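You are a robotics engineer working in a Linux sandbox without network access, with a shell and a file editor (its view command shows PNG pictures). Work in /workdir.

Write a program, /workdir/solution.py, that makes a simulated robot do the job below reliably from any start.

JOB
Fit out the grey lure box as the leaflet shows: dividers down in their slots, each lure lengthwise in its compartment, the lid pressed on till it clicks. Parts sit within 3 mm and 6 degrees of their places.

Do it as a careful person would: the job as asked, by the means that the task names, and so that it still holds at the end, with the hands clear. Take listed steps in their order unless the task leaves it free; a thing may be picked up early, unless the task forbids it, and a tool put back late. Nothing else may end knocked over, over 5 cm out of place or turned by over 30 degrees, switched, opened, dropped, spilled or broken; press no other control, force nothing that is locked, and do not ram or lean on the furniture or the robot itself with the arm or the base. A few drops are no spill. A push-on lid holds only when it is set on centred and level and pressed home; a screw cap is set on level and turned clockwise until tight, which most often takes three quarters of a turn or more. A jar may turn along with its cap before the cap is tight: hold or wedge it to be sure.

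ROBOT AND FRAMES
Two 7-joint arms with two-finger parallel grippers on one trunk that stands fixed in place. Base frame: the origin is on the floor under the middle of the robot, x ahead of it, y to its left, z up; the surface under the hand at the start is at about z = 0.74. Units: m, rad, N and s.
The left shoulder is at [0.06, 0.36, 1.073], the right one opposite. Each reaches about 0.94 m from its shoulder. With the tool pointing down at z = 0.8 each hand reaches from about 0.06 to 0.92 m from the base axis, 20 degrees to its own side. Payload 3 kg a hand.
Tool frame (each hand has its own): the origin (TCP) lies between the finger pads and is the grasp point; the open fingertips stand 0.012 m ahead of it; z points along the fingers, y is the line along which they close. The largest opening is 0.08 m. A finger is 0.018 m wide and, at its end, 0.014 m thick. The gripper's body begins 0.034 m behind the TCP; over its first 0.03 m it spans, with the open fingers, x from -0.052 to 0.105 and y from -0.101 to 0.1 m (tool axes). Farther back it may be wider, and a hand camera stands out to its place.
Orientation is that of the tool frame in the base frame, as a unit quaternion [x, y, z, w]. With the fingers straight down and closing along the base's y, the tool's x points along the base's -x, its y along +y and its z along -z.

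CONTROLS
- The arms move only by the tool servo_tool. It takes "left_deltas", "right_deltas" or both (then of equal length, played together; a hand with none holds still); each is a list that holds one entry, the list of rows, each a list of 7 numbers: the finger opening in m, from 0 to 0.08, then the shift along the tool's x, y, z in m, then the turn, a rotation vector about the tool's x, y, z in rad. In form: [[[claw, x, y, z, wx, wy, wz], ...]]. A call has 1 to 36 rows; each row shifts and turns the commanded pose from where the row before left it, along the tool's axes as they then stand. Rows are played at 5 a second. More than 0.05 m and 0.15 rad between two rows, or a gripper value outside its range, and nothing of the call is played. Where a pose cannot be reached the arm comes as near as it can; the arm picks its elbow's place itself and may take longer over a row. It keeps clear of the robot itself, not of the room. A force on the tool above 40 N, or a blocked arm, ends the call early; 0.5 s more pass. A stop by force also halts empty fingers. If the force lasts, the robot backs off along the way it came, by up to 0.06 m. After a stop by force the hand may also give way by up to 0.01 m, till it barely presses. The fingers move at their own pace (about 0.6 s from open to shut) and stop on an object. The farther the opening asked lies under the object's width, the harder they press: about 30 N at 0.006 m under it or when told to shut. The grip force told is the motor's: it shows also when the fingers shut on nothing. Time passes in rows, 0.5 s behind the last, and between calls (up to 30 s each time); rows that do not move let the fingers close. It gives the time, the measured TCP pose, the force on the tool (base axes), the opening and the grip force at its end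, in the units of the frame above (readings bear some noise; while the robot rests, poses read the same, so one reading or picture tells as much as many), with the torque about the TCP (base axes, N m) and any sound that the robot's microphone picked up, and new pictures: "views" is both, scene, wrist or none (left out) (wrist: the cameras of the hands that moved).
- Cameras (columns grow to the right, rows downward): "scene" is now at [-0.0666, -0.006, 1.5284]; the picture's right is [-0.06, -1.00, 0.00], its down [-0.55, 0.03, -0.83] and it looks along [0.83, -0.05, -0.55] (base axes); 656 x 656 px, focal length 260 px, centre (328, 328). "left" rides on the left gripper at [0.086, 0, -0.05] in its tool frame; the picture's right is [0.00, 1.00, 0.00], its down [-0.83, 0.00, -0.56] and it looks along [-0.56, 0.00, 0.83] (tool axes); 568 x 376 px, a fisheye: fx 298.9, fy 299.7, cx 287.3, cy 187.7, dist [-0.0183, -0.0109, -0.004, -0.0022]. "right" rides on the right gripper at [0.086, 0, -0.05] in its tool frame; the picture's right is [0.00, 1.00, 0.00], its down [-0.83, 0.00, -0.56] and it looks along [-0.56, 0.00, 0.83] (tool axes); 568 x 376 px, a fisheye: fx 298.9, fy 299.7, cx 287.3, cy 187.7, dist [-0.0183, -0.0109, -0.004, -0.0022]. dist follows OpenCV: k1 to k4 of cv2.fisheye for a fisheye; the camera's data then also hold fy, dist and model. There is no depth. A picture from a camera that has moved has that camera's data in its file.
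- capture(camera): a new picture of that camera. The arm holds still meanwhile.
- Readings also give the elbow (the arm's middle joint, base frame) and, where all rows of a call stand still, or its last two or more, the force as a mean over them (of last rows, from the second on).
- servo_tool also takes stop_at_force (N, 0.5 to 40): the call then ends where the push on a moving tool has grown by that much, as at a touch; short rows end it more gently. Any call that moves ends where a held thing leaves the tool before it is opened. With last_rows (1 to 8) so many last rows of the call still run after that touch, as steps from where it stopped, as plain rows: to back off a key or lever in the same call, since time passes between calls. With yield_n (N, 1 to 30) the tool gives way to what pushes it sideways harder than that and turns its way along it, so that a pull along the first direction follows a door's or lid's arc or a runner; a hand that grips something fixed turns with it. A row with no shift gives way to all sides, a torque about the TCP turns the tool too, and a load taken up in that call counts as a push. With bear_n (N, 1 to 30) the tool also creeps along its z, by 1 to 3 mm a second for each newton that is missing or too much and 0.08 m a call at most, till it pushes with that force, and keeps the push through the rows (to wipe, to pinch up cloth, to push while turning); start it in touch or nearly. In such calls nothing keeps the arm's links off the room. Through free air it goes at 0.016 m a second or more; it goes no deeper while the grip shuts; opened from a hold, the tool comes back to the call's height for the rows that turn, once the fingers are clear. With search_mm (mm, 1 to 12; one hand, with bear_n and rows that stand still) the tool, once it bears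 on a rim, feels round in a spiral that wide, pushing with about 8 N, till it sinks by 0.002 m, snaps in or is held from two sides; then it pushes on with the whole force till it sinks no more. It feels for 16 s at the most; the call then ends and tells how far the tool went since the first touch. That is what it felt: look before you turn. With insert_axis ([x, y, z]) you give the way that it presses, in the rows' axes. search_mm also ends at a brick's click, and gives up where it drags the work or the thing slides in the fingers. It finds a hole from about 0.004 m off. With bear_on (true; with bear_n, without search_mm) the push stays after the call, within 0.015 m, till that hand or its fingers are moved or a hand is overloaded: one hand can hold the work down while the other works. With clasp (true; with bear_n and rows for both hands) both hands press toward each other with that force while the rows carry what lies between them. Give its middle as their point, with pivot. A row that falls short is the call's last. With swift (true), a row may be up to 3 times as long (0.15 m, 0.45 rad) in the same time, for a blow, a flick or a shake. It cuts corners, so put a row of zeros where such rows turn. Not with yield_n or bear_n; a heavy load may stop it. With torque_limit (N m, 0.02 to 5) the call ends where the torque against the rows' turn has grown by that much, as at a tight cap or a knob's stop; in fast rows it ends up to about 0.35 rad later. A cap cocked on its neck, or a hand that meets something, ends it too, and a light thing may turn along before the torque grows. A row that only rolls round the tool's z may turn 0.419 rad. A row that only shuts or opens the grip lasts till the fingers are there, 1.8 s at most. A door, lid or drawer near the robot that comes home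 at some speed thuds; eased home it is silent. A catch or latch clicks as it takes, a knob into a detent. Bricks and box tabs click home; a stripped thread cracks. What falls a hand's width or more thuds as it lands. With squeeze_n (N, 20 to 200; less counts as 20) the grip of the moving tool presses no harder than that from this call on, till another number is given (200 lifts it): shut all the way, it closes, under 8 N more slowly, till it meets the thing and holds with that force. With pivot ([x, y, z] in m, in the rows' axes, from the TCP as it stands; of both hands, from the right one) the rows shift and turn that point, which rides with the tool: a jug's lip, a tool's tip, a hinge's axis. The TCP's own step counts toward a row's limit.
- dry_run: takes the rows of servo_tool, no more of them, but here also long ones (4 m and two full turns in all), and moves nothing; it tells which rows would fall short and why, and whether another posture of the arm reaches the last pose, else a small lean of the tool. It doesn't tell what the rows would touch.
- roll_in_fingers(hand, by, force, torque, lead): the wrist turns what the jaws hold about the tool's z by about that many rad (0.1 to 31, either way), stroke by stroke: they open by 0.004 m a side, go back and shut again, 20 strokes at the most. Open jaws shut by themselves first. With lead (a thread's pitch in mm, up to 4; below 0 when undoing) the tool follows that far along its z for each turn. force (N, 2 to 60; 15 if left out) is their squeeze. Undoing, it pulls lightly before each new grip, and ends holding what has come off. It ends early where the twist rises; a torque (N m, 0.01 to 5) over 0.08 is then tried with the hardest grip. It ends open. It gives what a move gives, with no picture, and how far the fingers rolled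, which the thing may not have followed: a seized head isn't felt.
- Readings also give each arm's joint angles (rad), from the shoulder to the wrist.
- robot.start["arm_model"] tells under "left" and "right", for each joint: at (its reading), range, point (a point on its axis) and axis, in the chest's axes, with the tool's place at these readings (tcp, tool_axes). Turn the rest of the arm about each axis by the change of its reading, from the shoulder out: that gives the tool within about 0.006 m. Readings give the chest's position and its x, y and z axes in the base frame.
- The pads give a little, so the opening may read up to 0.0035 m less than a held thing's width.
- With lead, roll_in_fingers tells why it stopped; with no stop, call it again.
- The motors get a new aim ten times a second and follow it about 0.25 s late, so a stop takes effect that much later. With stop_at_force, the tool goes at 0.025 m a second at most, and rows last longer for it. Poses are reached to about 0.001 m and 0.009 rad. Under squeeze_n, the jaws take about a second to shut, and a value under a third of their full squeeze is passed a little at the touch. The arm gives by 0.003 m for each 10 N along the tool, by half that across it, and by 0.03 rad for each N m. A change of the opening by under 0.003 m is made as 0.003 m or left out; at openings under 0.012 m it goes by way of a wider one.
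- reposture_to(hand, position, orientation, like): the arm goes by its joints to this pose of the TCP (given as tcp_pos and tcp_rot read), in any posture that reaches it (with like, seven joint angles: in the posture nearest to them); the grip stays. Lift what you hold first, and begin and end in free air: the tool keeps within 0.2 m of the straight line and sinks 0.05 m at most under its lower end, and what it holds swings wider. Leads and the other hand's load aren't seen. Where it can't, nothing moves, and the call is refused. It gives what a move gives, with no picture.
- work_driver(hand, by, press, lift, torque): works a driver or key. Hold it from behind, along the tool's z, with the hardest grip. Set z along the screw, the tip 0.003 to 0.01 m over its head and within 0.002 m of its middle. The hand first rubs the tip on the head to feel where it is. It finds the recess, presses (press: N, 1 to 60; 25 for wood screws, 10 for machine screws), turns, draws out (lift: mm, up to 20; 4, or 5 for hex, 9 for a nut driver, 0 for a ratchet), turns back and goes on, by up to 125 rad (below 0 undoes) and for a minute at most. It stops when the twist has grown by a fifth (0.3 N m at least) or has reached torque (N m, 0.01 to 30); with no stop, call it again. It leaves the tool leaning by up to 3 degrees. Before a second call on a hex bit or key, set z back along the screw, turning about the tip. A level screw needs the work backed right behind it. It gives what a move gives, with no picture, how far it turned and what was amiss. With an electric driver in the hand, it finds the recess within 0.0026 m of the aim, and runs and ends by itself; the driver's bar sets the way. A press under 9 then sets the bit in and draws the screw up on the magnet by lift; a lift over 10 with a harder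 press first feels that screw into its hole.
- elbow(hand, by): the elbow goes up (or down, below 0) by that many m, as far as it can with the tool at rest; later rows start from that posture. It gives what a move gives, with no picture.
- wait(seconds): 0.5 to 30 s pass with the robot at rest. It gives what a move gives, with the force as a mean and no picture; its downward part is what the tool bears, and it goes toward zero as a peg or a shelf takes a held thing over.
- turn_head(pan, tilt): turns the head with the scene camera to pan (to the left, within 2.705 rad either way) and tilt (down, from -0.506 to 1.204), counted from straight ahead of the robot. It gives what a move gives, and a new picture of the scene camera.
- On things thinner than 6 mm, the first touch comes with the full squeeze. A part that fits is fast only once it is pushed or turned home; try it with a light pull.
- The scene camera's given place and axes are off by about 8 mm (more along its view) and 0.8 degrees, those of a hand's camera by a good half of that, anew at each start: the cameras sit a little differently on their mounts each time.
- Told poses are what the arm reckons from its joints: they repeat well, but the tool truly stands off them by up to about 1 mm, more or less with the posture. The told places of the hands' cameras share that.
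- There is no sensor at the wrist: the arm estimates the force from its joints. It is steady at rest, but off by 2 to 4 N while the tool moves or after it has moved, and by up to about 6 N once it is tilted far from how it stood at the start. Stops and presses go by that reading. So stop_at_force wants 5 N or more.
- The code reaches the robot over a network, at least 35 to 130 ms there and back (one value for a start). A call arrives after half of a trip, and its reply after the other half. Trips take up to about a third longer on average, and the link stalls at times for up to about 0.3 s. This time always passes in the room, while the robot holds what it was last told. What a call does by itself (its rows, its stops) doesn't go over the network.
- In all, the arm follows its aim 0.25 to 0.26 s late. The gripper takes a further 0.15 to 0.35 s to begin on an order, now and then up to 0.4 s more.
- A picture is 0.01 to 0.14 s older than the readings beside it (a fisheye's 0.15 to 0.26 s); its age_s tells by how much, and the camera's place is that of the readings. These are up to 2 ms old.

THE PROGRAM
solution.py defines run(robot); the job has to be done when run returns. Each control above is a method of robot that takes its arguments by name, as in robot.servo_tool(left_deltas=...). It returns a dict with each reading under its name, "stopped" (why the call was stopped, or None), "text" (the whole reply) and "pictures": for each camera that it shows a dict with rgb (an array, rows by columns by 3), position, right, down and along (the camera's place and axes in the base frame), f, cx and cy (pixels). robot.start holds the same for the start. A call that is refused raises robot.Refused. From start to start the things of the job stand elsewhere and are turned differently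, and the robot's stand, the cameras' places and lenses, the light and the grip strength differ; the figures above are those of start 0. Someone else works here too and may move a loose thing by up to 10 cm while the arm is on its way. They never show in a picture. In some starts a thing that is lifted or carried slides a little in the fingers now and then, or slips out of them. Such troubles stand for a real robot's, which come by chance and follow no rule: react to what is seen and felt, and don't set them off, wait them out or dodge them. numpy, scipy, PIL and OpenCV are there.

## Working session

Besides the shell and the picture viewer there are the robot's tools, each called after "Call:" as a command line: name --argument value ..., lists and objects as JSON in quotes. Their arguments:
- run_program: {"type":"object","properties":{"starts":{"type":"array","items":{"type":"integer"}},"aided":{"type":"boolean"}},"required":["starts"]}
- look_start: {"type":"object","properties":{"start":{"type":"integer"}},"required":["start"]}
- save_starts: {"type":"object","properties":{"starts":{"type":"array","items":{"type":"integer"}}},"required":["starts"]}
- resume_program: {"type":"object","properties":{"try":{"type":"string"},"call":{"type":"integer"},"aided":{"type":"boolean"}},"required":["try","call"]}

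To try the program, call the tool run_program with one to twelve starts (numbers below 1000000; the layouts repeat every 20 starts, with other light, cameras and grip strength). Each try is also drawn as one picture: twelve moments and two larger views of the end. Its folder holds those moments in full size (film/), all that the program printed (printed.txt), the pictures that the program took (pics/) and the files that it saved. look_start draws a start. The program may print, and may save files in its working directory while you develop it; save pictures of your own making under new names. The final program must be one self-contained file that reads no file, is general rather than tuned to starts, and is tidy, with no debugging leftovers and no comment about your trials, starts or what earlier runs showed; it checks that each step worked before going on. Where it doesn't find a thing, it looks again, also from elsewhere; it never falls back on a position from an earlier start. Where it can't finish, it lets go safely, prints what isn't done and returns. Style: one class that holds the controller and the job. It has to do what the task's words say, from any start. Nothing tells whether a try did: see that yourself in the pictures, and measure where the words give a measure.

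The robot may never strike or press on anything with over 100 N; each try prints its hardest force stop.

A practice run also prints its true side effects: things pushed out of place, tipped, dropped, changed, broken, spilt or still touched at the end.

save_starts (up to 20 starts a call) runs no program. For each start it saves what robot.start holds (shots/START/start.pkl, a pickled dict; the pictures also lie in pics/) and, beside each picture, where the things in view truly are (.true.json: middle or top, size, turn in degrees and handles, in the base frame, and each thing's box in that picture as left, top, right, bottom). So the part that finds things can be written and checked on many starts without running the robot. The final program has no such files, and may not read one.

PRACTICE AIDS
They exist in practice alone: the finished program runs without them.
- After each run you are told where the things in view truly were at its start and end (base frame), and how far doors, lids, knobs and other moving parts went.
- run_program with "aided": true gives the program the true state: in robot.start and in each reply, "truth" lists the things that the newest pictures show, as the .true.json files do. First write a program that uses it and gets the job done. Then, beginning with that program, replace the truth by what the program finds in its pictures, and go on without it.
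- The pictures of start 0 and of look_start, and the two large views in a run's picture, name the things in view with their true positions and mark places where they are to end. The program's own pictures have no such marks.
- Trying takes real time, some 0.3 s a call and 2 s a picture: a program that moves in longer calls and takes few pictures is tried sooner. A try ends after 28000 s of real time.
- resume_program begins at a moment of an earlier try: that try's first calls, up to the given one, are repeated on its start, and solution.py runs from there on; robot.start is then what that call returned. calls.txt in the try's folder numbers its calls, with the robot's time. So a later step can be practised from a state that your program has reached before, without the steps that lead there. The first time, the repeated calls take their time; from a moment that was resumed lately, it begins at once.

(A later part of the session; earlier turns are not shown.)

View /workdir/runs/081_start412/film.png

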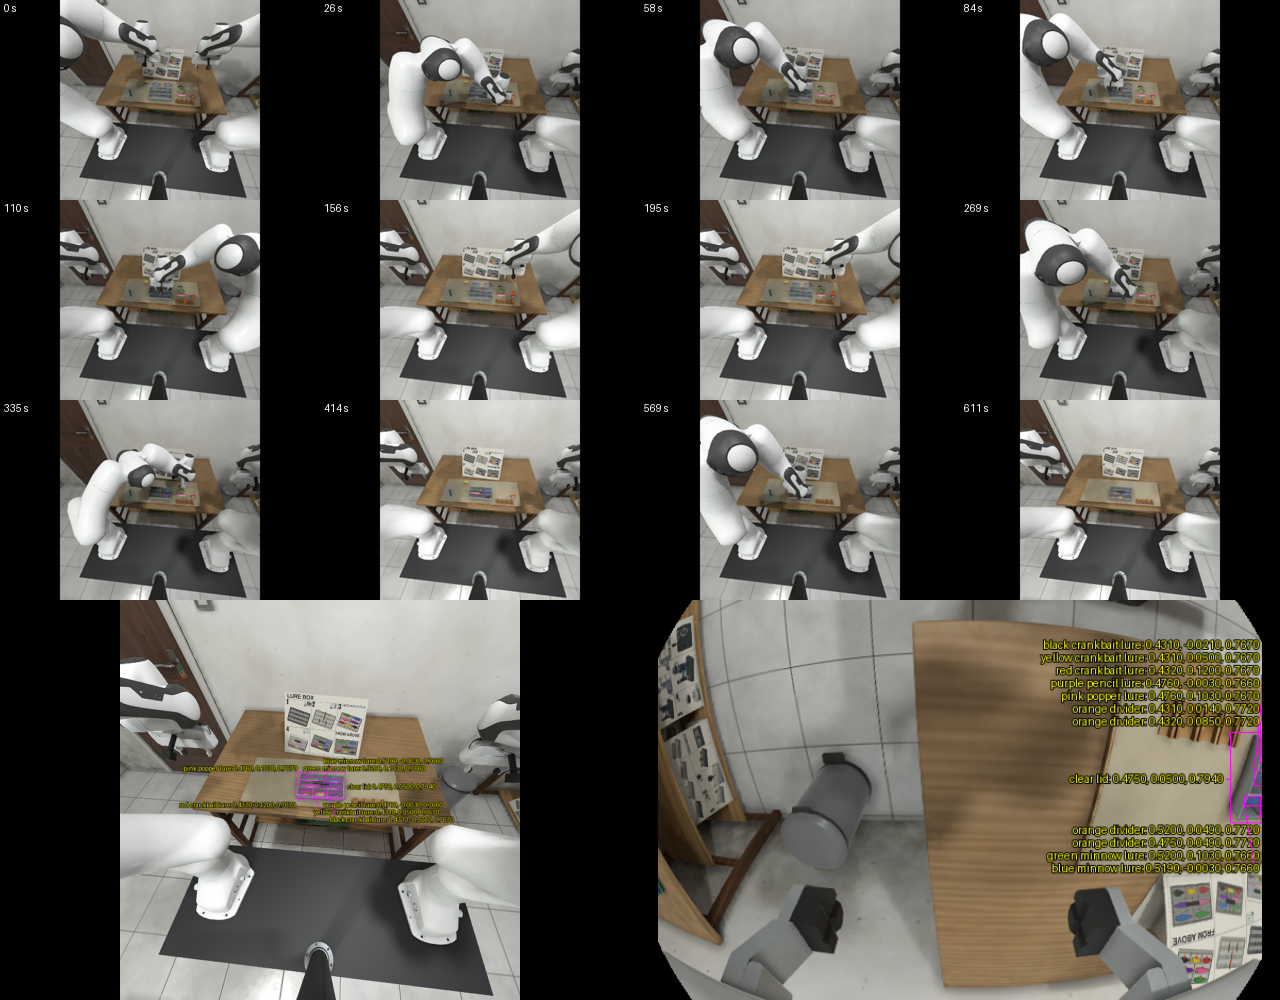

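```bash
cd /workdir && cat dev.sh && cat devbase.py | head -120 && cat devfoot.py && ls src && wc -l src/*
```

```text
#!/bin/bash
cd /workdir; cat src/[a-z]_*.py devfoot.py $1 > solution.py; python3 -c "import ast;ast.parse(open('solution.py').read())"
import numpy as np, cv2, pickle
from scipy.spatial.transform import Rotation as Rot
DOWN=np.diag([-1.,1.,-1.])
def ori(yaw=0,pitch=0,roll=0):
    return Rot.from_euler('z',yaw,degrees=True).as_matrix()@Rot.from_euler('y',pitch,degrees=True).as_matrix()@Rot.from_euler('x',roll,degrees=True).as_matrix()@DOWN
class B:
    def __init__(s,robot):
        s.r=robot; s.last=robot.start; s.claw={h:robot.start[h+'_finger_gap'] for h in('left','right')}; s.n=0
        s.claw={h:min(0.08,v) for h,v in s.claw.items()}
        s.cmd={h:s.pose(h) for h in s.claw}
    def pose(s,h): return np.array(s.last[h+'_tcp_pos']),Rot.from_quat(s.last[h+'_tcp_rot']).as_matrix()
    def rows(s,h,p,R,claw,step=0.04,turn=0.13):
        p0,R0=s.cmd[h]; rv=Rot.from_matrix(R0.T@R).as_rotvec(); d=np.asarray(p)-p0
        n=max(1,int(np.ceil(max(np.linalg.norm(d)/step,np.linalg.norm(rv)/turn))))
        out=[];Rk=R0
        for i in range(n):
            out.append([claw,*(Rk.T@d/n),*(rv/n)]); Rk=Rk@Rot.from_rotvec(rv/n).as_matrix()
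        return [[float(v) for v in r] for r in out]
    def move(s,h,p,R=None,claw=None,step=0.04,tail=1,quiet=False,**kw):
        if claw is not None: s.claw[h]=claw
        if R is None: R=s.cmd[h][1]
        p=np.array(p,float)
        rows=s.rows(h,p,R,s.claw[h],step)+[[s.claw[h],0,0,0,0,0,0]]*tail
        for i in range(0,len(rows),36):
            s.last=s.r.servo_tool(**{h+'_deltas':[rows[i:i+36]]},**kw)
            if s.last['stopped']: break
        q,Q=s.pose(h)
        s.cmd[h]=(q,R) if s.last['stopped'] else (p,R)
        if not quiet or s.last['stopped']: print(h[0],np.round(p,4),'err',np.round((q-p)*1000,1),np.round(Rot.from_matrix(Q@R.T).as_rotvec(degrees=True),1),'F',s.last[h+'_force'],'gap',s.last[h+'_finger_gap'],s.last[h+'_grip_force'],(s.last['stopped'] or '')[:60],s.snd(),'t',s.last['time_s'])
        return s.last
    def snd(s): return [l for l in s.last['text'].split('\n') if 'sound' in l or 'hear' in l or 'click' in l] or ''
    def still(s,h,claw=None,n=1,**kw):
        if claw is not None: s.claw[h]=claw
        s.last=s.r.servo_tool(**{h+'_deltas':[[[s.claw[h],0,0,0,0,0,0]]*n]},**kw)
        print(h[0],'still',s.last[h+'_tcp_pos'],'F',s.last[h+'_force'],'gap',s.last[h+'_finger_gap'],s.last[h+'_grip_force'],s.last['stopped'] or '',s.snd(),'t',s.last['time_s'])
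        return s.last
    def snap(s,h,name):
        r=s.r.capture(camera=h)
        r2={k:v for k,v in r.items()}
        r2['pose']=s.pose(h) if h!='scene' else None
        r2['gap']=s.last[h+'_finger_gap'] if h!='scene' else None
        pickle.dump(r2,open(name+'.pkl','wb')); return r
    def tell(s,h,name,key,c):
        r=s.snap(h,name)
        print('   ##',name,[(np.round((np.array(t['centre'])-c)*1000).astype(int).tolist(),t['yaw'],t['tilt'],t['foot_top_z']) for t in r['truth'] if key in t['name']])
        return r['truth']
    def campose(s,h,campos,R):
        return np.asarray(campos)-R@np.array([0.086,0,-0.05])
import builtins
_log=open('log.txt','w')
def print(*a): builtins.print(*a,file=_log,flush=True)


# ---- development logging only
import pickle, functools, traceback
_log=open('log.txt','w')
np.set_printoptions(precision=1,suppress=True,linewidth=200)
def _p(*a): print(*a,file=_log,flush=True)
def _f(j,v):
    if isinstance(v,np.ndarray) and v.shape in((4,),(6,)) and j.box is not None and v[2]>0.5:
        return str(np.r_[(v[:2]-j.box[:2])*1000,v[2]*1000,np.degrees(v[3:])])
    if isinstance(v,np.ndarray) and v.size<7: return str(v*1000)
    if isinstance(v,(tuple,list)): return '('+', '.join(_f(j,x) for x in v)+')'
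    if isinstance(v,SimpleNamespace): return getattr(v,'paint',None) or 'v%d'%v.n
    if isinstance(v,float): return '%.4g'%v
    return str(v)[:90]
_S=SimpleNamespace(n=0,d=0,truth=None,q=0)
def _true(j,view,key,near):
    L=[t for t in (view.truth or []) if key in t['name']]
    if not L: return ''
    t=min(L,key=lambda t:np.linalg.norm(np.array(t['centre'])-near[:3]))
    bx=[t for t in view.truth if 'grey' in t['name']]
    return 'TRUE est-true %s rel.box %s yaw %s tilt %s z %s'%((near[:3]-t['centre'])*1000,bx and (np.array(t['centre'])-bx[0]['centre'])[:2]*1000,t['yaw'],t['tilt'],t['foot_top_z'])
def _wrap(name,extra=None,pre=False):
    f=getattr(LureBoxJob,name)
    def g(j,*a,**k):
        if pre: _p(' '*_S.d+'>',name,_f(j,a),'t',j.reading['time_s'],j.hand,'q',np.array(j.reading[j.hand+'_joint angles'])[:3],'max q1 %.2f'%_S.q)
        _S.d+=1
        try: r=f(j,*a,**k)
        except Exception as e:
            _S.d-=1; _p(' '*_S.d+'!',name,str(e)[:150]); raise
        _S.d-=1
        if not pre or r is not None: _p(' '*_S.d+('<' if pre else '-'),name,'' if pre else _f(j,a),'=',_f(j,r),extra(j,a,r) if extra else '')
        return r
    setattr(LureBoxJob,name,g)
def _look(j,f=LureBoxJob.look):
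    cap=j.robot.capture; got={}
    class R:
        def capture(s,**k): got['r']=cap(**k); return got['r']
    robot=j.robot; j.robot=R()
    try: v=f(j)
    finally: j.robot=robot
    _S.n+=1; v.n=_S.n; v.truth=got['r'].get('truth')
    pickle.dump(dict(pictures=got['r']['pictures'],truth=v.truth,pose=(v.pose[:3],j.axes(v.pose)),gap=v.gap,state={k:getattr(j,k) for k in('mount','balance','box','board','seen','rack','racked','filled')}),open('v%d.pkl'%v.n,'wb'))
    return v
LureBoxJob.look=_look
KEY=dict(divider='orange',lid='clear')
for n in ('survey','set_divider','pack_lure','centre_lure','close_lid','hand_over','take_stray','withdraw','sweep','roll_over','drag','divider_is_down','find_box','push','lay_lid_flat','close_on_stray','make_room','shift_stray','pull_back'):
    if hasattr(LureBoxJob,n): _wrap(n,pre=True)
_wrap('is_belly_up'); _wrap('find'); _wrap('pick_up',lambda j,a,r:'gap %.4f'%j.gap()); _wrap('spot_board')
_wrap('see_box',lambda j,a,r:'%s yaw %.2f '%(j.box[:3]*1000,np.degrees(j.box[3]))+_true(j,a[0],'grey',j.box-[0,0,0.017,0])[:36])
_wrap('packed_lure',lambda j,a,r:'' if r is None else 'err %s '%((r-j.goal_of(a[1]))*[1000,1000,1000,57.3])+_true(j,a[0],a[1],r))
_wrap('seat_in_hand',lambda j,a,r:_true(j,a[0],'clear' if a[1] is j.parts['lid'] else a[1].paint,j.from_tool(a[0].pose,r[0][:3] if isinstance(r,tuple) else r[:3])))
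_wrap('divider_foot',lambda j,a,r:_true(j,a[0],'orange',j.from_tool(a[0].pose,r-[0,0,0.0145])))
_wrap('lower',lambda j,a,r:'at %s F %s %s'%(_f(j,j.pose()),j.reading[j.hand+'_force'],[l for l in j.reading['text'].split('\n') if 'heard' in l] or ''))
def _play(j,*a,f=LureBoxJob.play,**k):
    r=f(j,*a,**k); h=[l for l in j.reading['text'].split('\n') if 'heard' in l]
    _S.q=max(_S.q,abs(j.reading[j.hand+'_joint angles'][0]))
    if h or (r and 'as was asked' not in r) or (r and not k): _p(' '*_S.d+'* play',r,h,_f(j,j.pose()),j.gap())
    return r
LureBoxJob.play=_play

_wrap('stray_divider',lambda j,a,r:'' if r is None else _true(j,a[0],'orange',r[0][:3])); _wrap('edge_grip'); _wrap('free_place'); _wrap('touch_down',lambda j,a,r:'at %s'%_f(j,j.pose()))
a_head.py
b_geo.py
c_move.py
d_pic.py
e_find.py
f_hand.py
f_stray.py
g_job.py
  121 src/a_head.py
  101 src/b_geo.py
  108 src/c_move.py
  477 src/d_pic.py
   88 src/e_find.py
  281 src/f_hand.py
  171 src/f_stray.py
  246 src/g_job.py
 1593 total
```

```bash
cd /workdir && sed -n 1,420p solution.py
```

```text
"""Fits out the grey lure box as its leaflet shows: dividers, then lures, then the lid.

Lengths are in m and angles in rad. The pose of a hand is (x, y, z, yaw, pitch, roll), with all
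angles zero for fingers that point down and close along y. The pose of a thing is (x, y, z, yaw).
"""
from types import SimpleNamespace

import cv2
import numpy as np
from scipy.ndimage import gaussian_filter1d
from scipy.optimize import least_squares
from scipy.spatial.transform import Rotation

MM = 0.001
DEG = np.pi / 180


class LureBoxJob:
    """Controls both arms and does the job."""

    TRIES = 8
    ROLLS = 4

    # The robot.
    SIDE = {"left": 1, "right": -1}
    OTHER = {"left": "right", "right": "left"}
    SHOULDERS = {"left": np.array([0.06, 0.36, 1.073]), "right": np.array([0.06, -0.36, 1.073])}
    ARM, ARM_OFFSET, WRIST = 0.695, 0.088, 0.207
    EASY_REACH, FULL_REACH = 0.74, 0.79
    FINGERTIP = 12 * MM
    FINGERS_DOWN = np.diag([-1.0, 1.0, -1.0])

    # The table, the packing board on it and the box. The box's pose is the middle of its rim.
    TABLE = 0.74
    BOARD = np.array([300, 750, 14]) * MM
    BOX = np.array([135, 216, 34]) * MM
    BOX_DEPTH = 30 * MM
    RIM = TABLE + BOARD[2] + BOX[2]
    CLEAR = RIM + 27 * MM
    RIM_X, RIB_X, RIM_Y = 66.5 * MM, 22.2 * MM, 107 * MM
    DIVIDER = np.array([40, 3, 29]) * MM
    DIVIDER_CORNER = 16.8 * MM
    RACK_PLACE = np.array([50, 42, 13]) * MM
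    RACK_BASE = 3 * MM
    LID = np.array([222, 141, 11.3]) * MM
    LID_SKIRT = 7 * MM
    HANDLE = np.array([75, 13.3, 14]) * MM

    # The leaflet's plan, in mm from the middle of the box. All lures head to the box's -y.
    SLOTS = [(44.5, 0), (0, 0), (-44.5, 35.3), (-44.5, -35.3)]
    LURES = {
        "purple": ("pencil", (0, -53)),
        "blue": ("minnow", (44.5, -53)),
        "black": ("crankbait", (-44.5, -70.7)),
        "green": ("minnow", (44.5, 53)),
        "pink": ("popper", (0, 53)),
        "red": ("crankbait", (-44.5, 70.7)),
        "yellow": ("crankbait", (-44.5, 0)),
    }

    # Lures on their side, in mm: the height, where to grip, and the half widths from tail to head.
    SHAPES = {
        "minnow": (16, 10, {-42.5: 2, -34: 4.3, -24: 6.7, -14: 8.6, -4: 9.8, 6: 10.4, 16: 10.5,
                            26: 9.6, 34: 7.6, 39: 5, 43.5: 2}),
        "popper": (19, 10, {-43.5: 1.5, -33.5: 4.8, -23.5: 7.3, -13.5: 9.1, -3.5: 10.2, 6.5: 10.5,
                            16.5: 10.4, 31.5: 10.1, 44.5: 10}),
        "pencil": (17, 5, {-44: 2.5, -38: 5.5, -30: 8, -18: 9.2, 2: 9.4, 17: 8.6, 30: 6.9, 40: 4.3,
                           46.5: 1.5}),
        "crankbait": (18, 6, {-27: 1.5, -19: 5.5, -9: 9.3, 1: 11.5, 8: 12, 16: 10.8, 22: 8,
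                              26.5: 3.5}),
    }
    # The slant in degrees at which a lure falls without rolling, and the mm it then runs headward.
    FALLS = {"minnow": (6, 4), "popper": (6, 4), "pencil": (-6, -2), "crankbait": (6, 1)}
    ROLLED = 1.5 * MM
    CRANKBAIT_EYE = np.array([21.5, 2.5, 6]) * MM
    PENCIL_EYE = np.array([32.5, 0, 6]) * MM

    # Paints: hue and its spread in degrees, the least and the full saturation.
    PAINTS = {
        "green": (117, 35, 0.10, 0.50),
        "blue": (221, 20, 0.12, 0.60),
        "purple": (266, 20, 0.10, 0.55),
        "pink": (333, 19, 0.10, 0.45),
        "red": (1, 11, 0.20, 0.70),
        "yellow": (48, 11, 0.28, 0.68),
        "orange": (23, 10, 0.55, 0.80),
        "eye": (50, 14, 0.12, 0.30),
    }

    # How far a fit may stray from its guess in x, y, z and yaw.
    LEVEL_FIT = (15 * MM, 15 * MM, 0, 20 * DEG)
    FREE_FIT = (15 * MM, 15 * MM, 15 * MM, 20 * DEG)

    def __init__(self, robot):
        self.robot = robot
        self.troubles = (RuntimeError, ValueError, LookupError, robot.Refused)
        self.reading = robot.start
        self.hand = "left"
        self.opening = {hand: 0.08 for hand in self.SIDE}
        self.mount = {hand: self.told_mount(hand) for hand in self.SIDE}
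        self.balance = {}
        self.calibrated = set()
        self.parts = {name: self.lure_model(name) for name in self.LURES}
        self.parts["divider"] = self.divider_model()
        self.parts["lid"] = self.handle_model()
        self.box = None
        self.board = None
        self.rack = []
        self.racked = []
        self.seen = {}
        self.taken_from = {}
        self.box_home = None
        self.filled = set()
        self.felt = set()
        self.rolls = dict.fromkeys(self.LURES, 0)
        self.unconfirmed = np.zeros(4)
        self.divider_out = False
        self.lid_out = False
        self.clicked = False
        self.troubled = False

    # ------------------------------------------------------------------ geometry

    @staticmethod
    def wrap(angle, period=2 * np.pi):
        """The angle, brought to within half a period of zero."""
        return (angle + period / 2) % period - period / 2

    @staticmethod
    def place(pose, points):
        """Takes points from a thing's own frame to the base frame."""
        cos, sin = np.cos(pose[3]), np.sin(pose[3])
        return np.asarray(points) @ [[cos, sin, 0], [-sin, cos, 0], [0, 0, 1]] + pose[:3]

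    @staticmethod
    def local(pose, points):
        """Takes points from the base frame to a thing's own frame."""
        cos, sin = np.cos(pose[3]), np.sin(pose[3])
        return (np.asarray(points) - pose[:3]) @ [[cos, -sin, 0], [sin, cos, 0], [0, 0, 1]]

    def covers(self, pose, size, points, margin=0.0):
        """Tells which points lie over a rectangle of that size."""
        offsets = np.abs(self.local(pose, points)[..., :2])
        return (offsets < np.asarray(size[:2]) / 2 + margin).all(-1)

    @staticmethod
    def grid(xs, ys, zs):
        """All points that these coordinates make, one to a row."""
        return np.stack(np.meshgrid(xs, ys, zs, indexing="ij"), -1).reshape(-1, 3)

    def corners(self, size):
        return self.grid(*([-half, half] for half in size / 2))

    def axes(self, pose):
        """The tool's axes in a pose of the hand, as columns."""
        return Rotation.from_euler("ZYX", pose[3:]).as_matrix() @ self.FINGERS_DOWN

    def from_tool(self, pose, points):
        return np.asarray(points) @ self.axes(pose).T + pose[:3]

    def to_tool(self, pose, points):
        return (np.asarray(points) - pose[:3]) @ self.axes(pose)

    # ------------------------------------------------------------------ the parts and their places
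    # A part's model holds: its paint, points that span its outline, its size, the height of its
    # middle over what it lies on, the height under which it is hidden, the least share of its
    # outline and the least score that a picture must show, the point to grip it at, the opening to
    # come with, how much higher than it seems it may lie, and the gaps of fingers that hold it.

    def lure_model(self, name):
        """The painted part of a lure's body, head along +x, without its pale belly at -y."""
        height, grip, widths = self.SHAPES[self.LURES[name][0]]
        slant, lead = self.FALLS[self.LURES[name][0]]
        along, half = np.array(list(widths.items()), float).T
        turn = np.linspace(-2.5, 2.5, 21)
        points = np.stack([np.outer(along, np.ones_like(turn)), np.outer(half, np.cos(turn)),
                           np.outer(half, np.sin(turn)) * height / 2 / half.max()], -1)
        size = np.array([np.ptp(along), 2 * half.max(), height]) * MM
        return SimpleNamespace(
            paint=name, points=points.reshape(-1, 3) * MM, size=size, middle=size[2] / 2,
            hidden=-np.inf, least_share=0.3, least_score=0.9 if name == "black" else 0.75,
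            grip=[grip * MM, 0, self.FINGERTIP + MM - size[2] / 2], opening=36 * MM,
            higher=14 * MM, gaps=(12 * MM, 27 * MM), slant=slant * DEG, lead=lead * MM)

    def divider_model(self):
        """A divider as it stands in the rack, whose rails hide its foot."""
        return SimpleNamespace(
            paint="orange", points=self.corners(self.DIVIDER), size=self.DIVIDER, middle=17.5 * MM,
            hidden=-4.5 * MM, least_share=0.3, least_score=0.9,
            grip=[0, 0, 11.5 * MM], opening=20 * MM, higher=2 * MM, gaps=(1 * MM, 4 * MM))

    def handle_model(self):
        """The black handle in the middle of the clear lid."""
        return SimpleNamespace(
            paint="black", points=self.corners(self.HANDLE), size=self.HANDLE,
            middle=self.LID[2] + self.HANDLE[2] / 2, hidden=-np.inf, least_share=0.55,
            least_score=1.15, grip=[0, 0, 6 * MM], opening=40 * MM, higher=self.BOX[2],
            gaps=(11 * MM, 16 * MM))

    def over_box(self, name, margin=0.0):
        """Tells whether a part was last seen in or over the box."""
        return name in self.seen and self.covers(self.box, self.BOX, self.seen[name][:3], margin)

    def on_lid(self, pose):
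        """Tells whether a pose lies over the lid as it was last seen."""
        return "lid" in self.seen and self.covers(self.seen["lid"], self.LID, pose[:3], -3 * MM)

    def goal_of(self, name):
        """The pose in which a lure is to lie in the box."""
        height = self.parts[name].middle - self.BOX_DEPTH
        spot = self.place(self.box, [*np.array(self.LURES[name][1]) * MM, height])
        return np.r_[spot, self.box[3] - np.pi / 2]

    def slot_pose(self, slot):
        """The pose of a divider that is down in its slot."""
        height = self.DIVIDER[2] / 2 - self.BOX_DEPTH
        return np.r_[self.place(self.box, [*np.array(slot) * MM, height]), self.box[3]]

    def upright_dividers(self):
        """The poses of the dividers that stand in the rack or in their slots."""
        return self.racked + [self.slot_pose(slot) for slot in self.filled]

    # ------------------------------------------------------------------ moving

    def pose(self, hand=None):
        """The pose of a hand, by default the working one, in the newest reading."""
        hand = hand or self.hand
        axes = Rotation.from_quat(self.reading[hand + "_tcp_rot"]).as_matrix() @ self.FINGERS_DOWN
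        return np.r_[self.reading[hand + "_tcp_pos"], Rotation.from_matrix(axes).as_euler("ZYX")]

    def gap(self):
        return self.reading[self.hand + "_finger_gap"]

    def holding(self):
        return self.opening[self.hand] == 0 and self.gap() > 0.8 * MM

    def stretch(self, hand, *spots):
        """How far the farthest of these spots lies from a shoulder, seen from above."""
        return max(np.linalg.norm(spot[:2] - self.SHOULDERS[hand][:2]) for spot in spots)

    def within_reach(self, pose):
        """The pose, drawn level towards the shoulder if the arm would else be at full stretch."""
        way = self.from_tool(pose, [0, 0, -self.WRIST]) - self.SHOULDERS[self.hand]
        reach = np.sqrt(self.ARM ** 2 - way[2] ** 2) + self.ARM_OFFSET
        return pose - np.r_[way[:2] * max(1 - reach / np.linalg.norm(way[:2]), 0), np.zeros(4)]

    def easy_yaw(self, yaw):
        """Of a yaw and its opposite, the one that the working wrist turns to more easily."""
        middle = -30 * DEG * self.SIDE[self.hand]
        return middle + self.wrap(yaw - middle, np.pi)

    def play(self, steps, **options):
        """Plays steps of the working hand and a still one; gives why it stopped, or None."""
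        rows = [[self.opening[self.hand], *map(float, step)] for step in [*steps, np.zeros(6)]]
        for first in range(0, len(rows), 36):
            deltas = {self.hand + "_deltas": [rows[first:first + 36]]}
            self.reading = self.robot.servo_tool(**deltas, **options)
            self.clicked |= self.lid_out and "snap" in self.reading["text"]
            if self.reading["stopped"]:
                break
        return self.reading["stopped"]

    def move(self, goal, step=0.04, **options):
        """Moves straight to a pose; gives why it did not get there, or None."""
        way = goal - self.pose()
        count = int(max(np.linalg.norm(way[:3]) / step, np.abs(way[3:]).sum() / 0.14)) + 1
        poses = np.linspace(self.pose(), goal, count + 1)
        turns = Rotation.from_matrix([self.axes(pose) for pose in poses])
        shifts = [self.to_tool(start, end[:3]) for start, end in zip(poses, poses[1:])]
        stop = self.play(np.c_[shifts, (turns[:-1].inv() * turns[1:]).as_rotvec()], **options)
        miss = np.abs(goal - self.pose())
        if not stop and (miss[:3].max() > 10 * MM or miss[3:].max() > 4 * DEG):
            return "the arm fell short"
        return stop

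    def go(self, goal):
        """Moves through free air, where any stop is a trouble."""
        stop = self.move(goal)
        if stop:
            raise RuntimeError(stop)

    def at_height(self, height, pose=None):
        """A pose, by default the working hand's, at another height."""
        pose = self.pose() if pose is None else pose
        return np.r_[pose[:2], height, pose[3:]]

    def rise(self, height=CLEAR):
        if self.pose()[2] < height - 2 * MM:
            self.go(self.at_height(height))

    def lower(self, height, force, step=4 * MM):
        """Sinks to a height or till the force grows by so much; tells whether it met something."""
        return bool(self.move(self.at_height(height), step, stop_at_force=force))

    def touch_down(self, goal, clearance, doubt=0.0):
        """Sinks to about a pose till the fingertips touch, and eases off so that they can close."""
        if not self.move(self.at_height(goal[2] + doubt + 3 * MM, goal), 15 * MM, stop_at_force=8):
            self.lower(goal[2] - 8 * MM, 6, 1.5 * MM)
        self.go(self.at_height(self.pose()[2] + clearance))

    def set_fingers(self, opening):
        self.opening[self.hand] = float(min(opening, 0.08))
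        self.play([])

    def park(self):
        """Takes the empty working hand up and to its own side, in the arm's first posture."""
        place = [0.4, 0.5 * self.SIDE[self.hand], 1.02]
        stop = self.move(self.at_height(max(self.pose()[2], self.CLEAR + 0.08)))
        self.opening[self.hand] = 0.08
        stop = stop or self.move(np.r_[place, 0, 0, 0])
        posture, first = (list(reading[self.hand + "_joint angles"])
                          for reading in (self.reading, self.robot.start))
        if stop or abs(posture[2] - first[2]) > 0.8:
            self.reading = self.robot.reposture_to(hand=self.hand, position=place,
                                                   orientation=[0, 1, 0, 0], like=first)
            self.go(np.r_[place, 0, 0, 0])

    def change_to(self, hand):
        """Makes a hand the working one, with the other parked and its own camera calibrated."""
        if hand != self.hand:
            self.park()
            self.hand = hand
        if hand not in self.calibrated:
            self.find_box()

    def use(self, *spots):
        """Changes hands if the working one barely reaches these spots and the other does better."""
        if self.stretch(self.hand, *spots) > self.EASY_REACH:
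            self.change_to(min(self.SIDE, key=lambda hand: self.stretch(hand, *spots)))

    # ------------------------------------------------------------------ pictures

    def told_mount(self, hand):
        """The camera's place and rotation vector in the tool frame, as the robot tells them."""
        picture, pose = self.reading["pictures"][hand], self.pose(hand)
        axes = np.array([picture[key] for key in ("right", "down", "along")]).T
        turn = Rotation.from_matrix(self.axes(pose).T @ axes)
        return np.r_[self.to_tool(pose, picture["position"]), turn.as_rotvec()]

    def look(self):
        """Takes a picture with the working hand, which must be at rest."""
        picture = self.robot.capture(camera=self.hand)["pictures"][self.hand]
        rgb = cv2.GaussianBlur(np.asarray(picture["rgb"], np.float32), (0, 0), 0.6)
        view = SimpleNamespace(hand=self.hand, lens=picture, pose=self.pose(), gap=self.gap(),
                               rgb=rgb * self.balance.get(self.hand, np.float32(1)), maps={})
        view.open = self.open_field(view)
        return view

    def open_field(self, view):
        """The mask of the pixels that neither the lens's edge nor a finger hides."""
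        rows, columns = view.rgb.shape[:2]
        mask = np.zeros((rows, columns), np.float32)
        cv2.circle(mask, (int(view.lens["cx"]), int(view.lens["cy"])), int(view.lens["f"]), 1, -1)
        mask[:3] = mask[-8:] = mask[:, :3] = mask[:, -3:] = 0
        pad = self.grid([-10, 10], [0, 17], [-7, 10])
        shank = np.r_[self.grid([-10, 10], [9, 17], [-6]), self.grid([-12, 12], [25, 40], [-34])]
        for side in (1, -1):
            for block in (pad, shank):
                points = (block * MM + [0, view.gap / 2, 0]) * [1, side, 1]
                pixels = self.project(view, self.from_tool(view.pose, points))
                cv2.fillConvexPoly(mask, cv2.convexHull(np.rint(pixels).astype(np.int32)), 0)
        return mask

    def to_camera(self, view, points, mount=None):
        """Takes points from the base frame to the frame of a picture's camera."""
        mount = self.mount[view.hand] if mount is None else mount
        return (self.to_tool(view.pose, points) - mount[:3]) @ cv2.Rodrigues(mount[3:])[0]

    def project(self, view, points, mount=None):
        """The pixels at which the fisheye shows points of the base frame."""
        seen, lens = self.to_camera(view, points, mount), view.lens
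        radius = np.maximum(np.hypot(seen[..., 0], seen[..., 1]), 1e-9)
        angle = np.minimum(np.arctan2(radius, seen[..., 2]), 1.4)
        scale = angle * np.polyval([*lens["dist"][::-1], 1], angle ** 2) / radius
        return seen[..., :2] * scale[..., None] * [lens["f"], lens["fy"]] + [lens["cx"], lens["cy"]]

    @staticmethod
    def sample(image, pixels):
        """The image's values at pixels that may lie between whole ones."""
        spots = np.ascontiguousarray(pixels.reshape(len(pixels), -1, 2), np.float32)
        values = cv2.remap(image, spots, None, cv2.INTER_LINEAR, borderMode=cv2.BORDER_REPLICATE)
        return values.reshape(pixels.shape[:-1] + image.shape[2:])

    def colour_map(self, view, name):
        """Per pixel: how much it is of a paint, how warm or red an orange it is, or its blue."""
        if name not in view.maps:
            (red, green, blue), top = view.rgb.transpose(2, 0, 1), view.rgb.max(-1)
            hues = cv2.cvtColor(view.rgb, cv2.COLOR_RGB2HSV)[..., 0]
            if name == "warmth":
                result = (red - blue) / (red + blue + 10)
            elif name == "redness":
                result = (red - green) / (red + green + 10) * (np.abs(hues - 22) < 10)
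            elif name == "rim":
                result = np.log(blue + 8)
            elif name == "black":
                usual = np.median(top[view.open > 0])
                warmth = np.clip(self.colour_map(view, "warmth"), 0, 0.15)
                colour = np.clip((top - view.rgb.min(-1)) / (top + 10) - 0.25, 0, 0.3)
                darkness = np.log((usual + 8) / (top + 8))
                result = np.clip(darkness - 4 * warmth - 4 * colour + 0.2, -0.5, 2)
            else:
                hue, spread, least, full = self.PAINTS[name]
                likeness = np.exp(-(self.wrap(hues - hue, 360) / spread) ** 4)
                saturation = (top - view.rgb.min(-1)) / (top + 8)
                result = np.clip((saturation - least) / (full - least), 0, 1) * likeness
            view.maps[name] = result.astype(np.float32)
        return view.maps[name]

    def plan_view(self, view, frame, size, step):
        """A level grid of points about a frame, with their pixels and whether they are in sight."""
        xs, ys = (np.arange(-side / 2, side / 2, step) for side in size)
        points = self.place(frame, self.grid(xs, ys, [0])).reshape(len(xs), len(ys), 3)
        pixels = self.project(view, points)
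        return points, pixels, self.sample(view.open, pixels) > 0.5

    # ------------------------------------------------------------------ fitting edges

    def cross_lines(self, view, points, ahead, outside):
        """The pixels of points on edges, and the edges' normals in the picture towards outside."""
        pixels = self.project(view, points)
```

```bash
cd /workdir && sed -n 880,1593p solution.py | cut -c1-110 | head -380
```

```text
    def find(self, name):
        """Looks for a loose part where it was last seen, then from higher up all over the board.

        A part that is nowhere on the board is next looked for at the box.
        """
        if name in self.seen and self.look_closely(name) is not None:
            return self.seen[name]
        for spot in self.place(self.board, self.grid([0, 0.1], [0, -0.22, 0.22], [0])):
            self.use(spot)
            for pose in self.loose_parts(self.look_at(spot, 0.28, 0.12), name)[:2]:
                self.seen[name] = pose
                if self.look_closely(name) is not None:
                    return self.seen[name]
        self.seen[name] = self.box.copy()
        raise RuntimeError(f"no loose {name} is in sight")

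    # ------------------------------------------------------------------ handling parts

    def grasp_pose(self, part, pose):
        """The hand's pose that grips a part across its length."""
        return np.r_[self.place(pose, part.grip), self.easy_yaw(pose[3]), 0, 0]

    def pick_up(self, name, pose):
        """Steers the hand over a part and grips it; gives the part's pose as it was last seen."""
        part = self.parts[name]
        self.opening[self.hand] = part.opening
        grasp = self.grasp_pose(part, pose)
        for _ in range(4):
            if not self.clears_leaflet(grasp):
                self.pull_back(name, pose)
                raise RuntimeError(f"the {name} lay too near the leaflet")
            self.go(self.at_height(max(grasp[2] + 0.05, self.CLEAR), grasp))
            view = self.look()
            fit, share = self.fit_part(view, part, pose)
            if share > 0.3 and self.contrast(view, part, fit, 4) > 0.25:
                pose = fit
            elif np.linalg.norm((pose - self.unconfirmed)[:2]) > 10 * MM:
                # A part that is found there again has not gone: it lies propped up, seen end on.
                self.unconfirmed = pose
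                raise RuntimeError(f"the {name} does not show where it was last seen")
            grasp = self.grasp_pose(part, pose)
            off = np.abs(grasp - view.pose)
            if np.hypot(*off[:2]) < 3 * MM and off[3] < 3 * DEG:
                break
        else:
            raise RuntimeError(f"the hand does not get over the {name}")
        if name == "divider":
            self.move(grasp, 15 * MM, stop_at_force=8)
        else:
            self.touch_down(grasp, 1 * MM)
        if self.pose()[2] > grasp[2] + part.higher:
            raise RuntimeError(f"the fingers met something on their way to the {name}")
        pose[2] += (self.pose()[2] - grasp[2]) * (name != "divider")
        self.unconfirmed = np.zeros(4)
        self.set_fingers(0)
        self.taken_from[self.hand] = self.pose()
        if not part.gaps[0] < self.gap() < part.gaps[1]:
            raise RuntimeError(f"the fingers missed the {name}")
        return pose

    def seat_in_hand(self, view, part, expected, slides=(0,)):
        """Fits a held part, which may have slid so far along the fingers' x.

        Its seat is its middle in the tool frame and its yaw against the hand's.
        """
        fits = []
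        for slide in slides:
            guess = self.from_tool(view.pose, expected[:3] + [slide, 0, 0])
            pose, share = self.fit_part(view, part, np.r_[guess, view.pose[3] + expected[3]])
            fits.append((share + self.contrast(view, part, pose, 4) - 6 * abs(slide), pose))
        pose = max(fits, key=lambda fit: fit[0])[1]
        return np.r_[self.to_tool(view.pose, pose[:3]), expected[3]]

    def carry(self, name, goal):
        """Moves a held part; if it gets lost, it is next looked for under the hand."""
        stop = self.move(goal)
        if not self.holding():
            self.seen[name] = np.r_[self.pose()[:2], self.seen[name][2:]]
            raise RuntimeError(f"the {name} left the fingers")
        if stop:
            raise RuntimeError(stop)

    def release(self):
        self.set_fingers(self.gap() + 12 * MM)

    def withdraw(self):
        """Sets whatever a hand holds down where it was taken, and parks both hands."""
        for hand in (self.OTHER[self.hand], self.hand):
            self.hand = hand
            if self.holding() and hand in self.taken_from:
                place = self.taken_from[hand]
                if np.linalg.norm((self.pose() - place)[:3]) > 5 * MM:
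                    height = max(self.pose()[2], place[2] + 0.05)
                    for pose in (self.pose(), place, place):
                        self.move(self.at_height(height, pose))
                    self.lower(place[2], 8)
                self.release()
            self.park()

    def way_to_compartment(self, name, yaw):
        """Poses to carry a lure through so that it passes over no other lure's compartment."""
        x, y = np.array(self.LURES[name][1]) * MM
        near, far, end = -0.09, 0.11, (self.BOX[1] + self.parts[name].size[0]) / 2 + 0.01

        def over(*spot):
            place = self.place(self.box, [*spot, 0])
            return self.within_reach(np.r_[place[:2], self.CLEAR, yaw, 0, 0])

        def cost(way):
            spots = self.local(self.box, np.array([self.pose(), *way])[:, :3])
            points = np.linspace(spots[:-1], spots[1:], 30)
            over_box = self.covers(np.zeros(4), self.BOX + [0.02, 2 * end - 0.01 - self.BOX[1], 0],
                                   points).mean(0)
            at_edge = (points[..., 0] < near + 0.02).mean(0)
            lengths = np.linalg.norm(np.diff(spots, axis=0), axis=1)
            return lengths @ (1 + 50 * over_box + 3 * at_edge) + 0.01 * len(way)

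        entry = over(far, y) if x > 0 else over(near, y) if y == 0 else over(x, np.sign(y) * end)
        corners = [over(side, way * end) for side in (near, far) for way in (1, -1)]
        ways = [[entry]] + [[one, entry] for one in corners]
        ways += [[one, other, entry] for one in corners for other in corners]
        return [*min(ways, key=cost), over(x, y)]

    # ------------------------------------------------------------------ pushing lures about

    def stroke(self, start, way, lowest, highest, turn=0.0, lean=0.0, opening=0.0):
        """Presses the fingertips on a thing and slides it, unless they touch above a height.

        Gives the hand's height at the touch, or None if they reach the lowest without one.
        """
        over = np.r_[start[:2], self.CLEAR, self.box[3] - turn / 2, lean, 0]
        over[:2] -= (self.axes(over) @ [0, 0, self.FINGERTIP])[:2]
        self.opening[self.hand] = opening
        self.go(self.at_height(self.CLEAR + 0.02, over))
        touched = self.move(over, 15 * MM, stop_at_force=8) or self.lower(lowest, 5, 3 * MM)
        height = self.pose()[2]
        if touched and height < highest:
            self.move(self.pose() - [0, 0, 1.2 * MM, 0, 0, 0])
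            self.move(self.pose() + np.r_[way, turn, 0, 0], 3 * MM, stop_at_force=15)
        self.rise(self.CLEAR + 0.02)
        return height if touched else None

    def drag(self, name, pose, goal):
        """Slides a lure in the box to a pose.

        Gives how much higher than a lure on its side it felt, or None if it lay not there.
        """
        way = (goal - pose)[:3] * [1, 1, 0]
        start = pose[:3] + way * min(0.5, 5 * MM / max(np.linalg.norm(way), 1e-6))
        turn = self.wrap(goal[3] - pose[3], np.pi)
        end = self.place(np.r_[goal[:2], start[2], turn], start - pose[:3])
        top = goal[2] + self.parts[name].size[2] / 2 + self.FINGERTIP
        height = self.stroke(start, end - start, top - 6 * MM, top + 8 * MM, turn)
        if height is not None and height >= top + 8 * MM:
            self.sweep(name)
            return None
        return height and height - top

    def roll_over(self, name, view, pose):
        """Slides an upright lure from its place to one wall, and tips it towards the other.

        Level fingertips would only slide it, so they lean and bear on one edge of its back. For a
        longer stroke they straddle the guides of an empty slot. Tells whether it had a try left.
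        """
        self.rolls[name] += 1
        if self.rolls[name] > self.ROLLS:
            return False
        self.felt.discard(name)
        side = -1 if self.is_belly_up(view, name, pose) else 1
        goal, y = self.goal_of(name), self.LURES[name][1][1]
        along = min((y - slot for _, slot in self.SLOTS if abs(y - slot) < 20), key=abs, default=0)
        spots = np.array([[0, 2, 0], [0, -8, 0], [along, -10.5, 0], [along, 10, -5]])
        middle, wall, start, end = self.place(goal, spots * [MM, side * MM, MM])
        top = goal[2] + self.parts[name].size[2] / 2 + self.FINGERTIP
        self.stroke(middle, wall - middle, top - 3 * MM, top + 8 * MM)
        self.stroke(start, end - start, top - 3 * MM, top + 10 * MM, lean=15 * DEG * side,
                    opening=10 * MM)
        return True

    def sweep(self, name):
        """Pushes in from both ends of a compartment whatever stands out over the rim."""
        goal = self.at_height(self.box[2] + 2.5 * MM, self.goal_of(name))
        for end in (-1, 1):
            contact = self.place(goal, [end * (self.parts[name].size[0] / 2 + 0.05), 0, 0])
            way = self.place(goal, [-end * 0.062, 0, 0]) - goal[:3]
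            self.push(contact, way, 3 * MM)

    def push_pose(self, contact, way, opening):
        """Where a push begins: with the sides of both fingers, or with the back of shut ones."""
        ahead = way / np.linalg.norm(way)
        heading = np.arctan2(way[1], way[0])
        backs = opening == 0 and abs(ahead[1]) > abs(ahead[0])
        yaw = self.easy_yaw(heading + backs * np.pi / 2)
        return np.r_[contact - ahead * (13 + 6 * backs) * MM + [0, 0, self.FINGERTIP], yaw, 0, 0]

    def push(self, contact, way, opening):
        """Pushes along a level way a thing that the fingertips will touch at a point."""
        ahead = np.r_[way / np.linalg.norm(way), 0, 0, 0]
        start = self.push_pose(contact, way, opening)
        self.opening[self.hand] = opening
        for height in (self.CLEAR + 0.02, self.CLEAR):
            self.go(self.at_height(height, start))
        if self.lower(start[2], 6, 15 * MM):
            raise RuntimeError("the fingers met something before a push")
        self.move(self.pose() + ahead * (np.linalg.norm(way) + 4 * MM), 5 * MM, stop_at_force=15)
        self.go(self.pose() - ahead * 3 * MM)
        self.rise(self.CLEAR + 0.02)

    def clears_leaflet(self, pose, margin=0.0):
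        """Tells whether the gripper keeps off the leaflet, which leans back behind the board."""
        body = self.from_tool(pose, self.grid([-0.052, 0.105], [-0.101, 0.101], [0]))
        return self.local(self.board, body)[:, 0].max() < self.BOARD[0] / 2 + 0.04 - margin

    def pull_back(self, name, pose):
        """Slides a part from the leaflet under the fingertips; a longer pull would roll a lure."""
        part = self.parts[name]
        body = self.place(pose, part.points)
        ways = self.grid(np.arange(-120, 0, 5), np.arange(-60, 61, 20), [0]) * MM
        ways = [way for way in self.place(self.board, ways) - self.board[:3]
                if self.clears_leaflet(self.grasp_pose(part, pose + np.r_[way, 0]), 10 * MM)]
        way = min(ways, key=lambda way: self.blocked(name, np.linspace(body, body + way, 6))
                  + np.linalg.norm(way))
        way *= min(1, 15 * MM / np.linalg.norm(way)) if name in self.LURES else 1
        top = pose[2] + part.size[2] / 2 + self.FINGERTIP
        self.stroke(pose[:3], way, top - 6 * MM, top + 8 * MM)
        self.seen[name] = pose + np.r_[way, 0]

    def blocked(self, name, points, margin=0.0, fixtures=True):
        """Counts the points that lie over another loose part, or over the box or the rack."""
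        sizes = {other: part.size for other, part in self.parts.items()}
        if not self.on_lid(self.seen[name]):
            sizes["lid"] = self.LID
        things = [(pose, sizes[other]) for other, pose in self.seen.items()
                  if other not in (name, "divider")]
        if fixtures:
            things += [(self.box, self.BOX)] + [(pose, self.RACK_PLACE) for pose in self.rack]
        return sum(self.covers(pose, size, points, margin).sum() for pose, size in things)

    def has_room(self, name, pose, margin=0.0):
        """Tells whether a hand could grip a lure in that pose and take it to its compartment."""
        part = self.parts[name]
        grasp = self.grasp_pose(part, pose)
        tips, shanks = (
            self.from_tool(grasp, self.grid([-0.01, 0, 0.01], np.linspace(-half, half, 9), [0]))
            for half in part.opening / 2 + np.array([15, 27]) * MM)
        stretch = min(self.stretch(hand, grasp, self.goal_of(name)) for hand in self.SIDE)
        return (stretch < self.FULL_REACH - margin and self.clears_leaflet(grasp, margin)
                and not self.covers(self.box, self.BOX, shanks, margin).any()
                and not self.blocked(name, tips, margin))

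    def freeing_pushes(self, name, pose):
        """Pushes that bring a lure to where there is room for the hand, each with its cost."""
        part = self.parts[name]
        body = self.place(pose, part.points[::7] * 0.8)
        for ahead in np.array([[0, 1, 0], [0, -1, 0], [1, 0, 0], [-1, 0, 0]]):
            opening = part.size[0] / 4 * abs(ahead[1])
            contact = -ahead * part.size / 2 + [0, 0, 2 * MM - part.middle]
            heading = self.place(pose, ahead) - pose[:3]
            start = self.push_pose(self.place(pose, contact), heading, opening)
            span = np.linspace(-1, 1, 7) * (opening / 2 + 0.018)
            fingers = self.from_tool(start, self.grid([-0.011, 0, 0.011], span, [0]))
            if self.blocked(name, fingers) or not self.clears_leaflet(start):
                continue
            for length in np.arange(8, 140, 3) * MM:
                way = heading * length
                if (not self.covers(self.board, self.BOARD, pose[:3] + way, -0.015)
                        or self.blocked(name, body + way) > self.blocked(name, body)):
                    break
                for margin in (10 * MM, 4 * MM):
                    if self.has_room(name, pose + np.r_[way, 0], margin):
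                        # A lure that is pushed by its end swings round: it goes in short pushes.
                        share = min(1, 0.04 / length) if ahead[0] else 1
                        yield (length * (1 + 2 * abs(ahead[0])) - 2 * margin,
                               self.place(pose, contact), way * share, opening)
                        break

    def make_room(self, name, pose):
        """Pushes a lure clear, or else the box a little away from it; tells whether it could."""
        self.use(pose)
        cost, *push = min(self.freeing_pushes(name, pose), key=lambda push: push[0],
                          default=[np.inf])
        beyond = self.local(self.box, pose[:3])[:2]
        clearance = np.abs(beyond) - self.BOX[:2] / 2
        if cost > 0.1 and clearance.max() < 45 * MM:
            outward = np.eye(3)[clearance.argmax()] * np.sign(beyond[clearance.argmax()])
            length = min(50 * MM - clearance.max(), 30 * MM)
            way = self.box[:3] - self.place(self.box, outward * length)
            if np.linalg.norm(self.box[:3] + way - self.box_home[:3]) < 35 * MM:
                wall = self.place(self.box, outward * self.BOX / 2 - [0, 0, 10 * MM])
                self.push(wall, way, 0.08)
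                self.find_box()
                return True
        if push:
            self.push(*push)
            self.seen[name] = pose + np.r_[push[1], 0]
        return bool(push)

    # ------------------------------------------------------------------ a divider that has fallen
    # It is first laid flat in a free place. From there one hand takes it by its edges and holds it
    # up, and the other takes it by its faces as it would from the rack.

    def find_stray(self):
        """The pose and size of a fallen divider; None if none shows or it stands in the rack."""
        spot = self.at_height(self.board[2], self.seen["divider"])
        aside = 0.08 * np.sign(self.box[1] - self.BOX[1] / 2 - spot[1])
        for aside, height, back in ((aside, 0.24, 0.06), (0, 0.14, 0.02), (0, 0.14, 0.02)):
            self.use(spot)
            view = self.look_at(spot + [0, aside, 0, 0], height, back, 12 * DEG)
            self.note_parts(view, spot, 0.15)
            if self.is_racked_again(view):
                return None
            stray = self.stray_divider(view)
            if stray is not None:
                spot = self.seen["divider"] = stray[0]
        return stray

    def is_racked_again(self, view):
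        """Tells whether a divider stands in a place of the rack that was thought empty."""
        for pose in self.loose_parts(view, "divider"):
            now, before = (any(self.covers(place, [0.04, width], pose[:3]) for place in places)
                           for places, width in ((self.rack, 0.008), (self.racked, 0.04)))
            if now and not before:
                self.racked.insert(0, pose)
                return True
        return False

    def catches_fixtures(self, span):
        """Tells whether fingers that close over these points meet a wall or an upright divider."""
        walls = [(np.r_[self.place(self.box, [x, y, 0]), self.box[3]], size)
                 for side in (1, -1) for x, y, size in (
                     (side * self.RIM_X, 0, [3 * MM, self.BOX[1]]),
                     (side * self.RIB_X, 0, [3 * MM, self.BOX[1]]),
                     (0, side * self.RIM_Y, [self.BOX[0], 3 * MM]))]
        upright = [(pose, self.DIVIDER) for pose in self.upright_dividers()]
        return any(self.covers(pose, size, span).any() for pose, size in walls + upright)

    def edge_grip(self, pose, size):
        """The least hindered grip on a fallen divider: its hindrance, its pose and its width."""
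        corners = self.place(pose, self.corners(np.r_[size, 0]))
        grips = []
        for rank, yaw in enumerate(np.add.outer([pose[3], self.box[3]], [np.pi / 2, 0]).ravel()):
            middle = np.r_[pose[:2], self.board[2] + self.FINGERTIP, self.easy_yaw(yaw), 0, 0]
            breadth, width = np.ptp(self.to_tool(middle, corners)[:, :2], axis=0)
            span = self.grid(np.linspace(-0.01, 0.01, 9),
                             np.linspace(-1, 1, 41) * (width / 2 + 0.022), [0])
            for aside in np.linspace(-1, 1, 11) * (breadth / 2 + 4 * MM):
                grip = np.r_[self.from_tool(middle, [aside, 0, 0]), middle[3:]]
                points = self.from_tool(grip, span)
                parts = self.blocked("divider", points, fixtures=False)
                hindrance = parts + abs(aside) / MM + rank
                grips.append((np.inf if self.catches_fixtures(points) else hindrance, grip, width))
        return min(grips, key=lambda grip: grip[0])

    def shift_stray(self, pose, size):
        """Slides a fallen divider under the shut fingertips to where it can be gripped."""
        lengths = np.outer([15, 25, 35], [1, -1]).ravel() * MM
        ways = self.grid([0], lengths, [0])
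        if not self.covers(self.box, self.BOX, pose[:3]):
            ways = np.r_[ways, self.grid(lengths, [0], [0])]
        ways = [way for way in self.place(self.box, ways) - self.box[:3]
                if not self.catches_fixtures(np.linspace(pose[:3], pose[:3] + way, 20))
                and self.edge_grip(pose + np.r_[way * 0.8, 0], size)[0] < np.inf]
        if not ways:
            raise RuntimeError("there is no room to grip the fallen divider")
        way = min(ways, key=np.linalg.norm)
        self.stroke(pose[:3] + way / 3, way, self.board[2] + self.FINGERTIP, np.inf)

    def free_place(self, start):
        """A place on the board where a hand can lay a divider down and grip it from any side."""
        span = np.linspace(-0.042, 0.042, 7)
        room = self.grid(span, span, [0])
        spots = self.grid(np.arange(-0.1, 0.04, 0.01), np.arange(-0.33, 0.34, 0.01), [0])
        places = [place for place in self.place(self.board, spots)
                  if not self.blocked("divider", place + room)]
        if not places:
            raise RuntimeError("there is no free place for the fallen divider")
        return min(places, key=lambda place: 0.3 * np.linalg.norm(place[:2] - start[:2])
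                   + min(self.stretch(hand, start, place) for hand in self.SIDE))

    def close_on_stray(self, pose, width):
```

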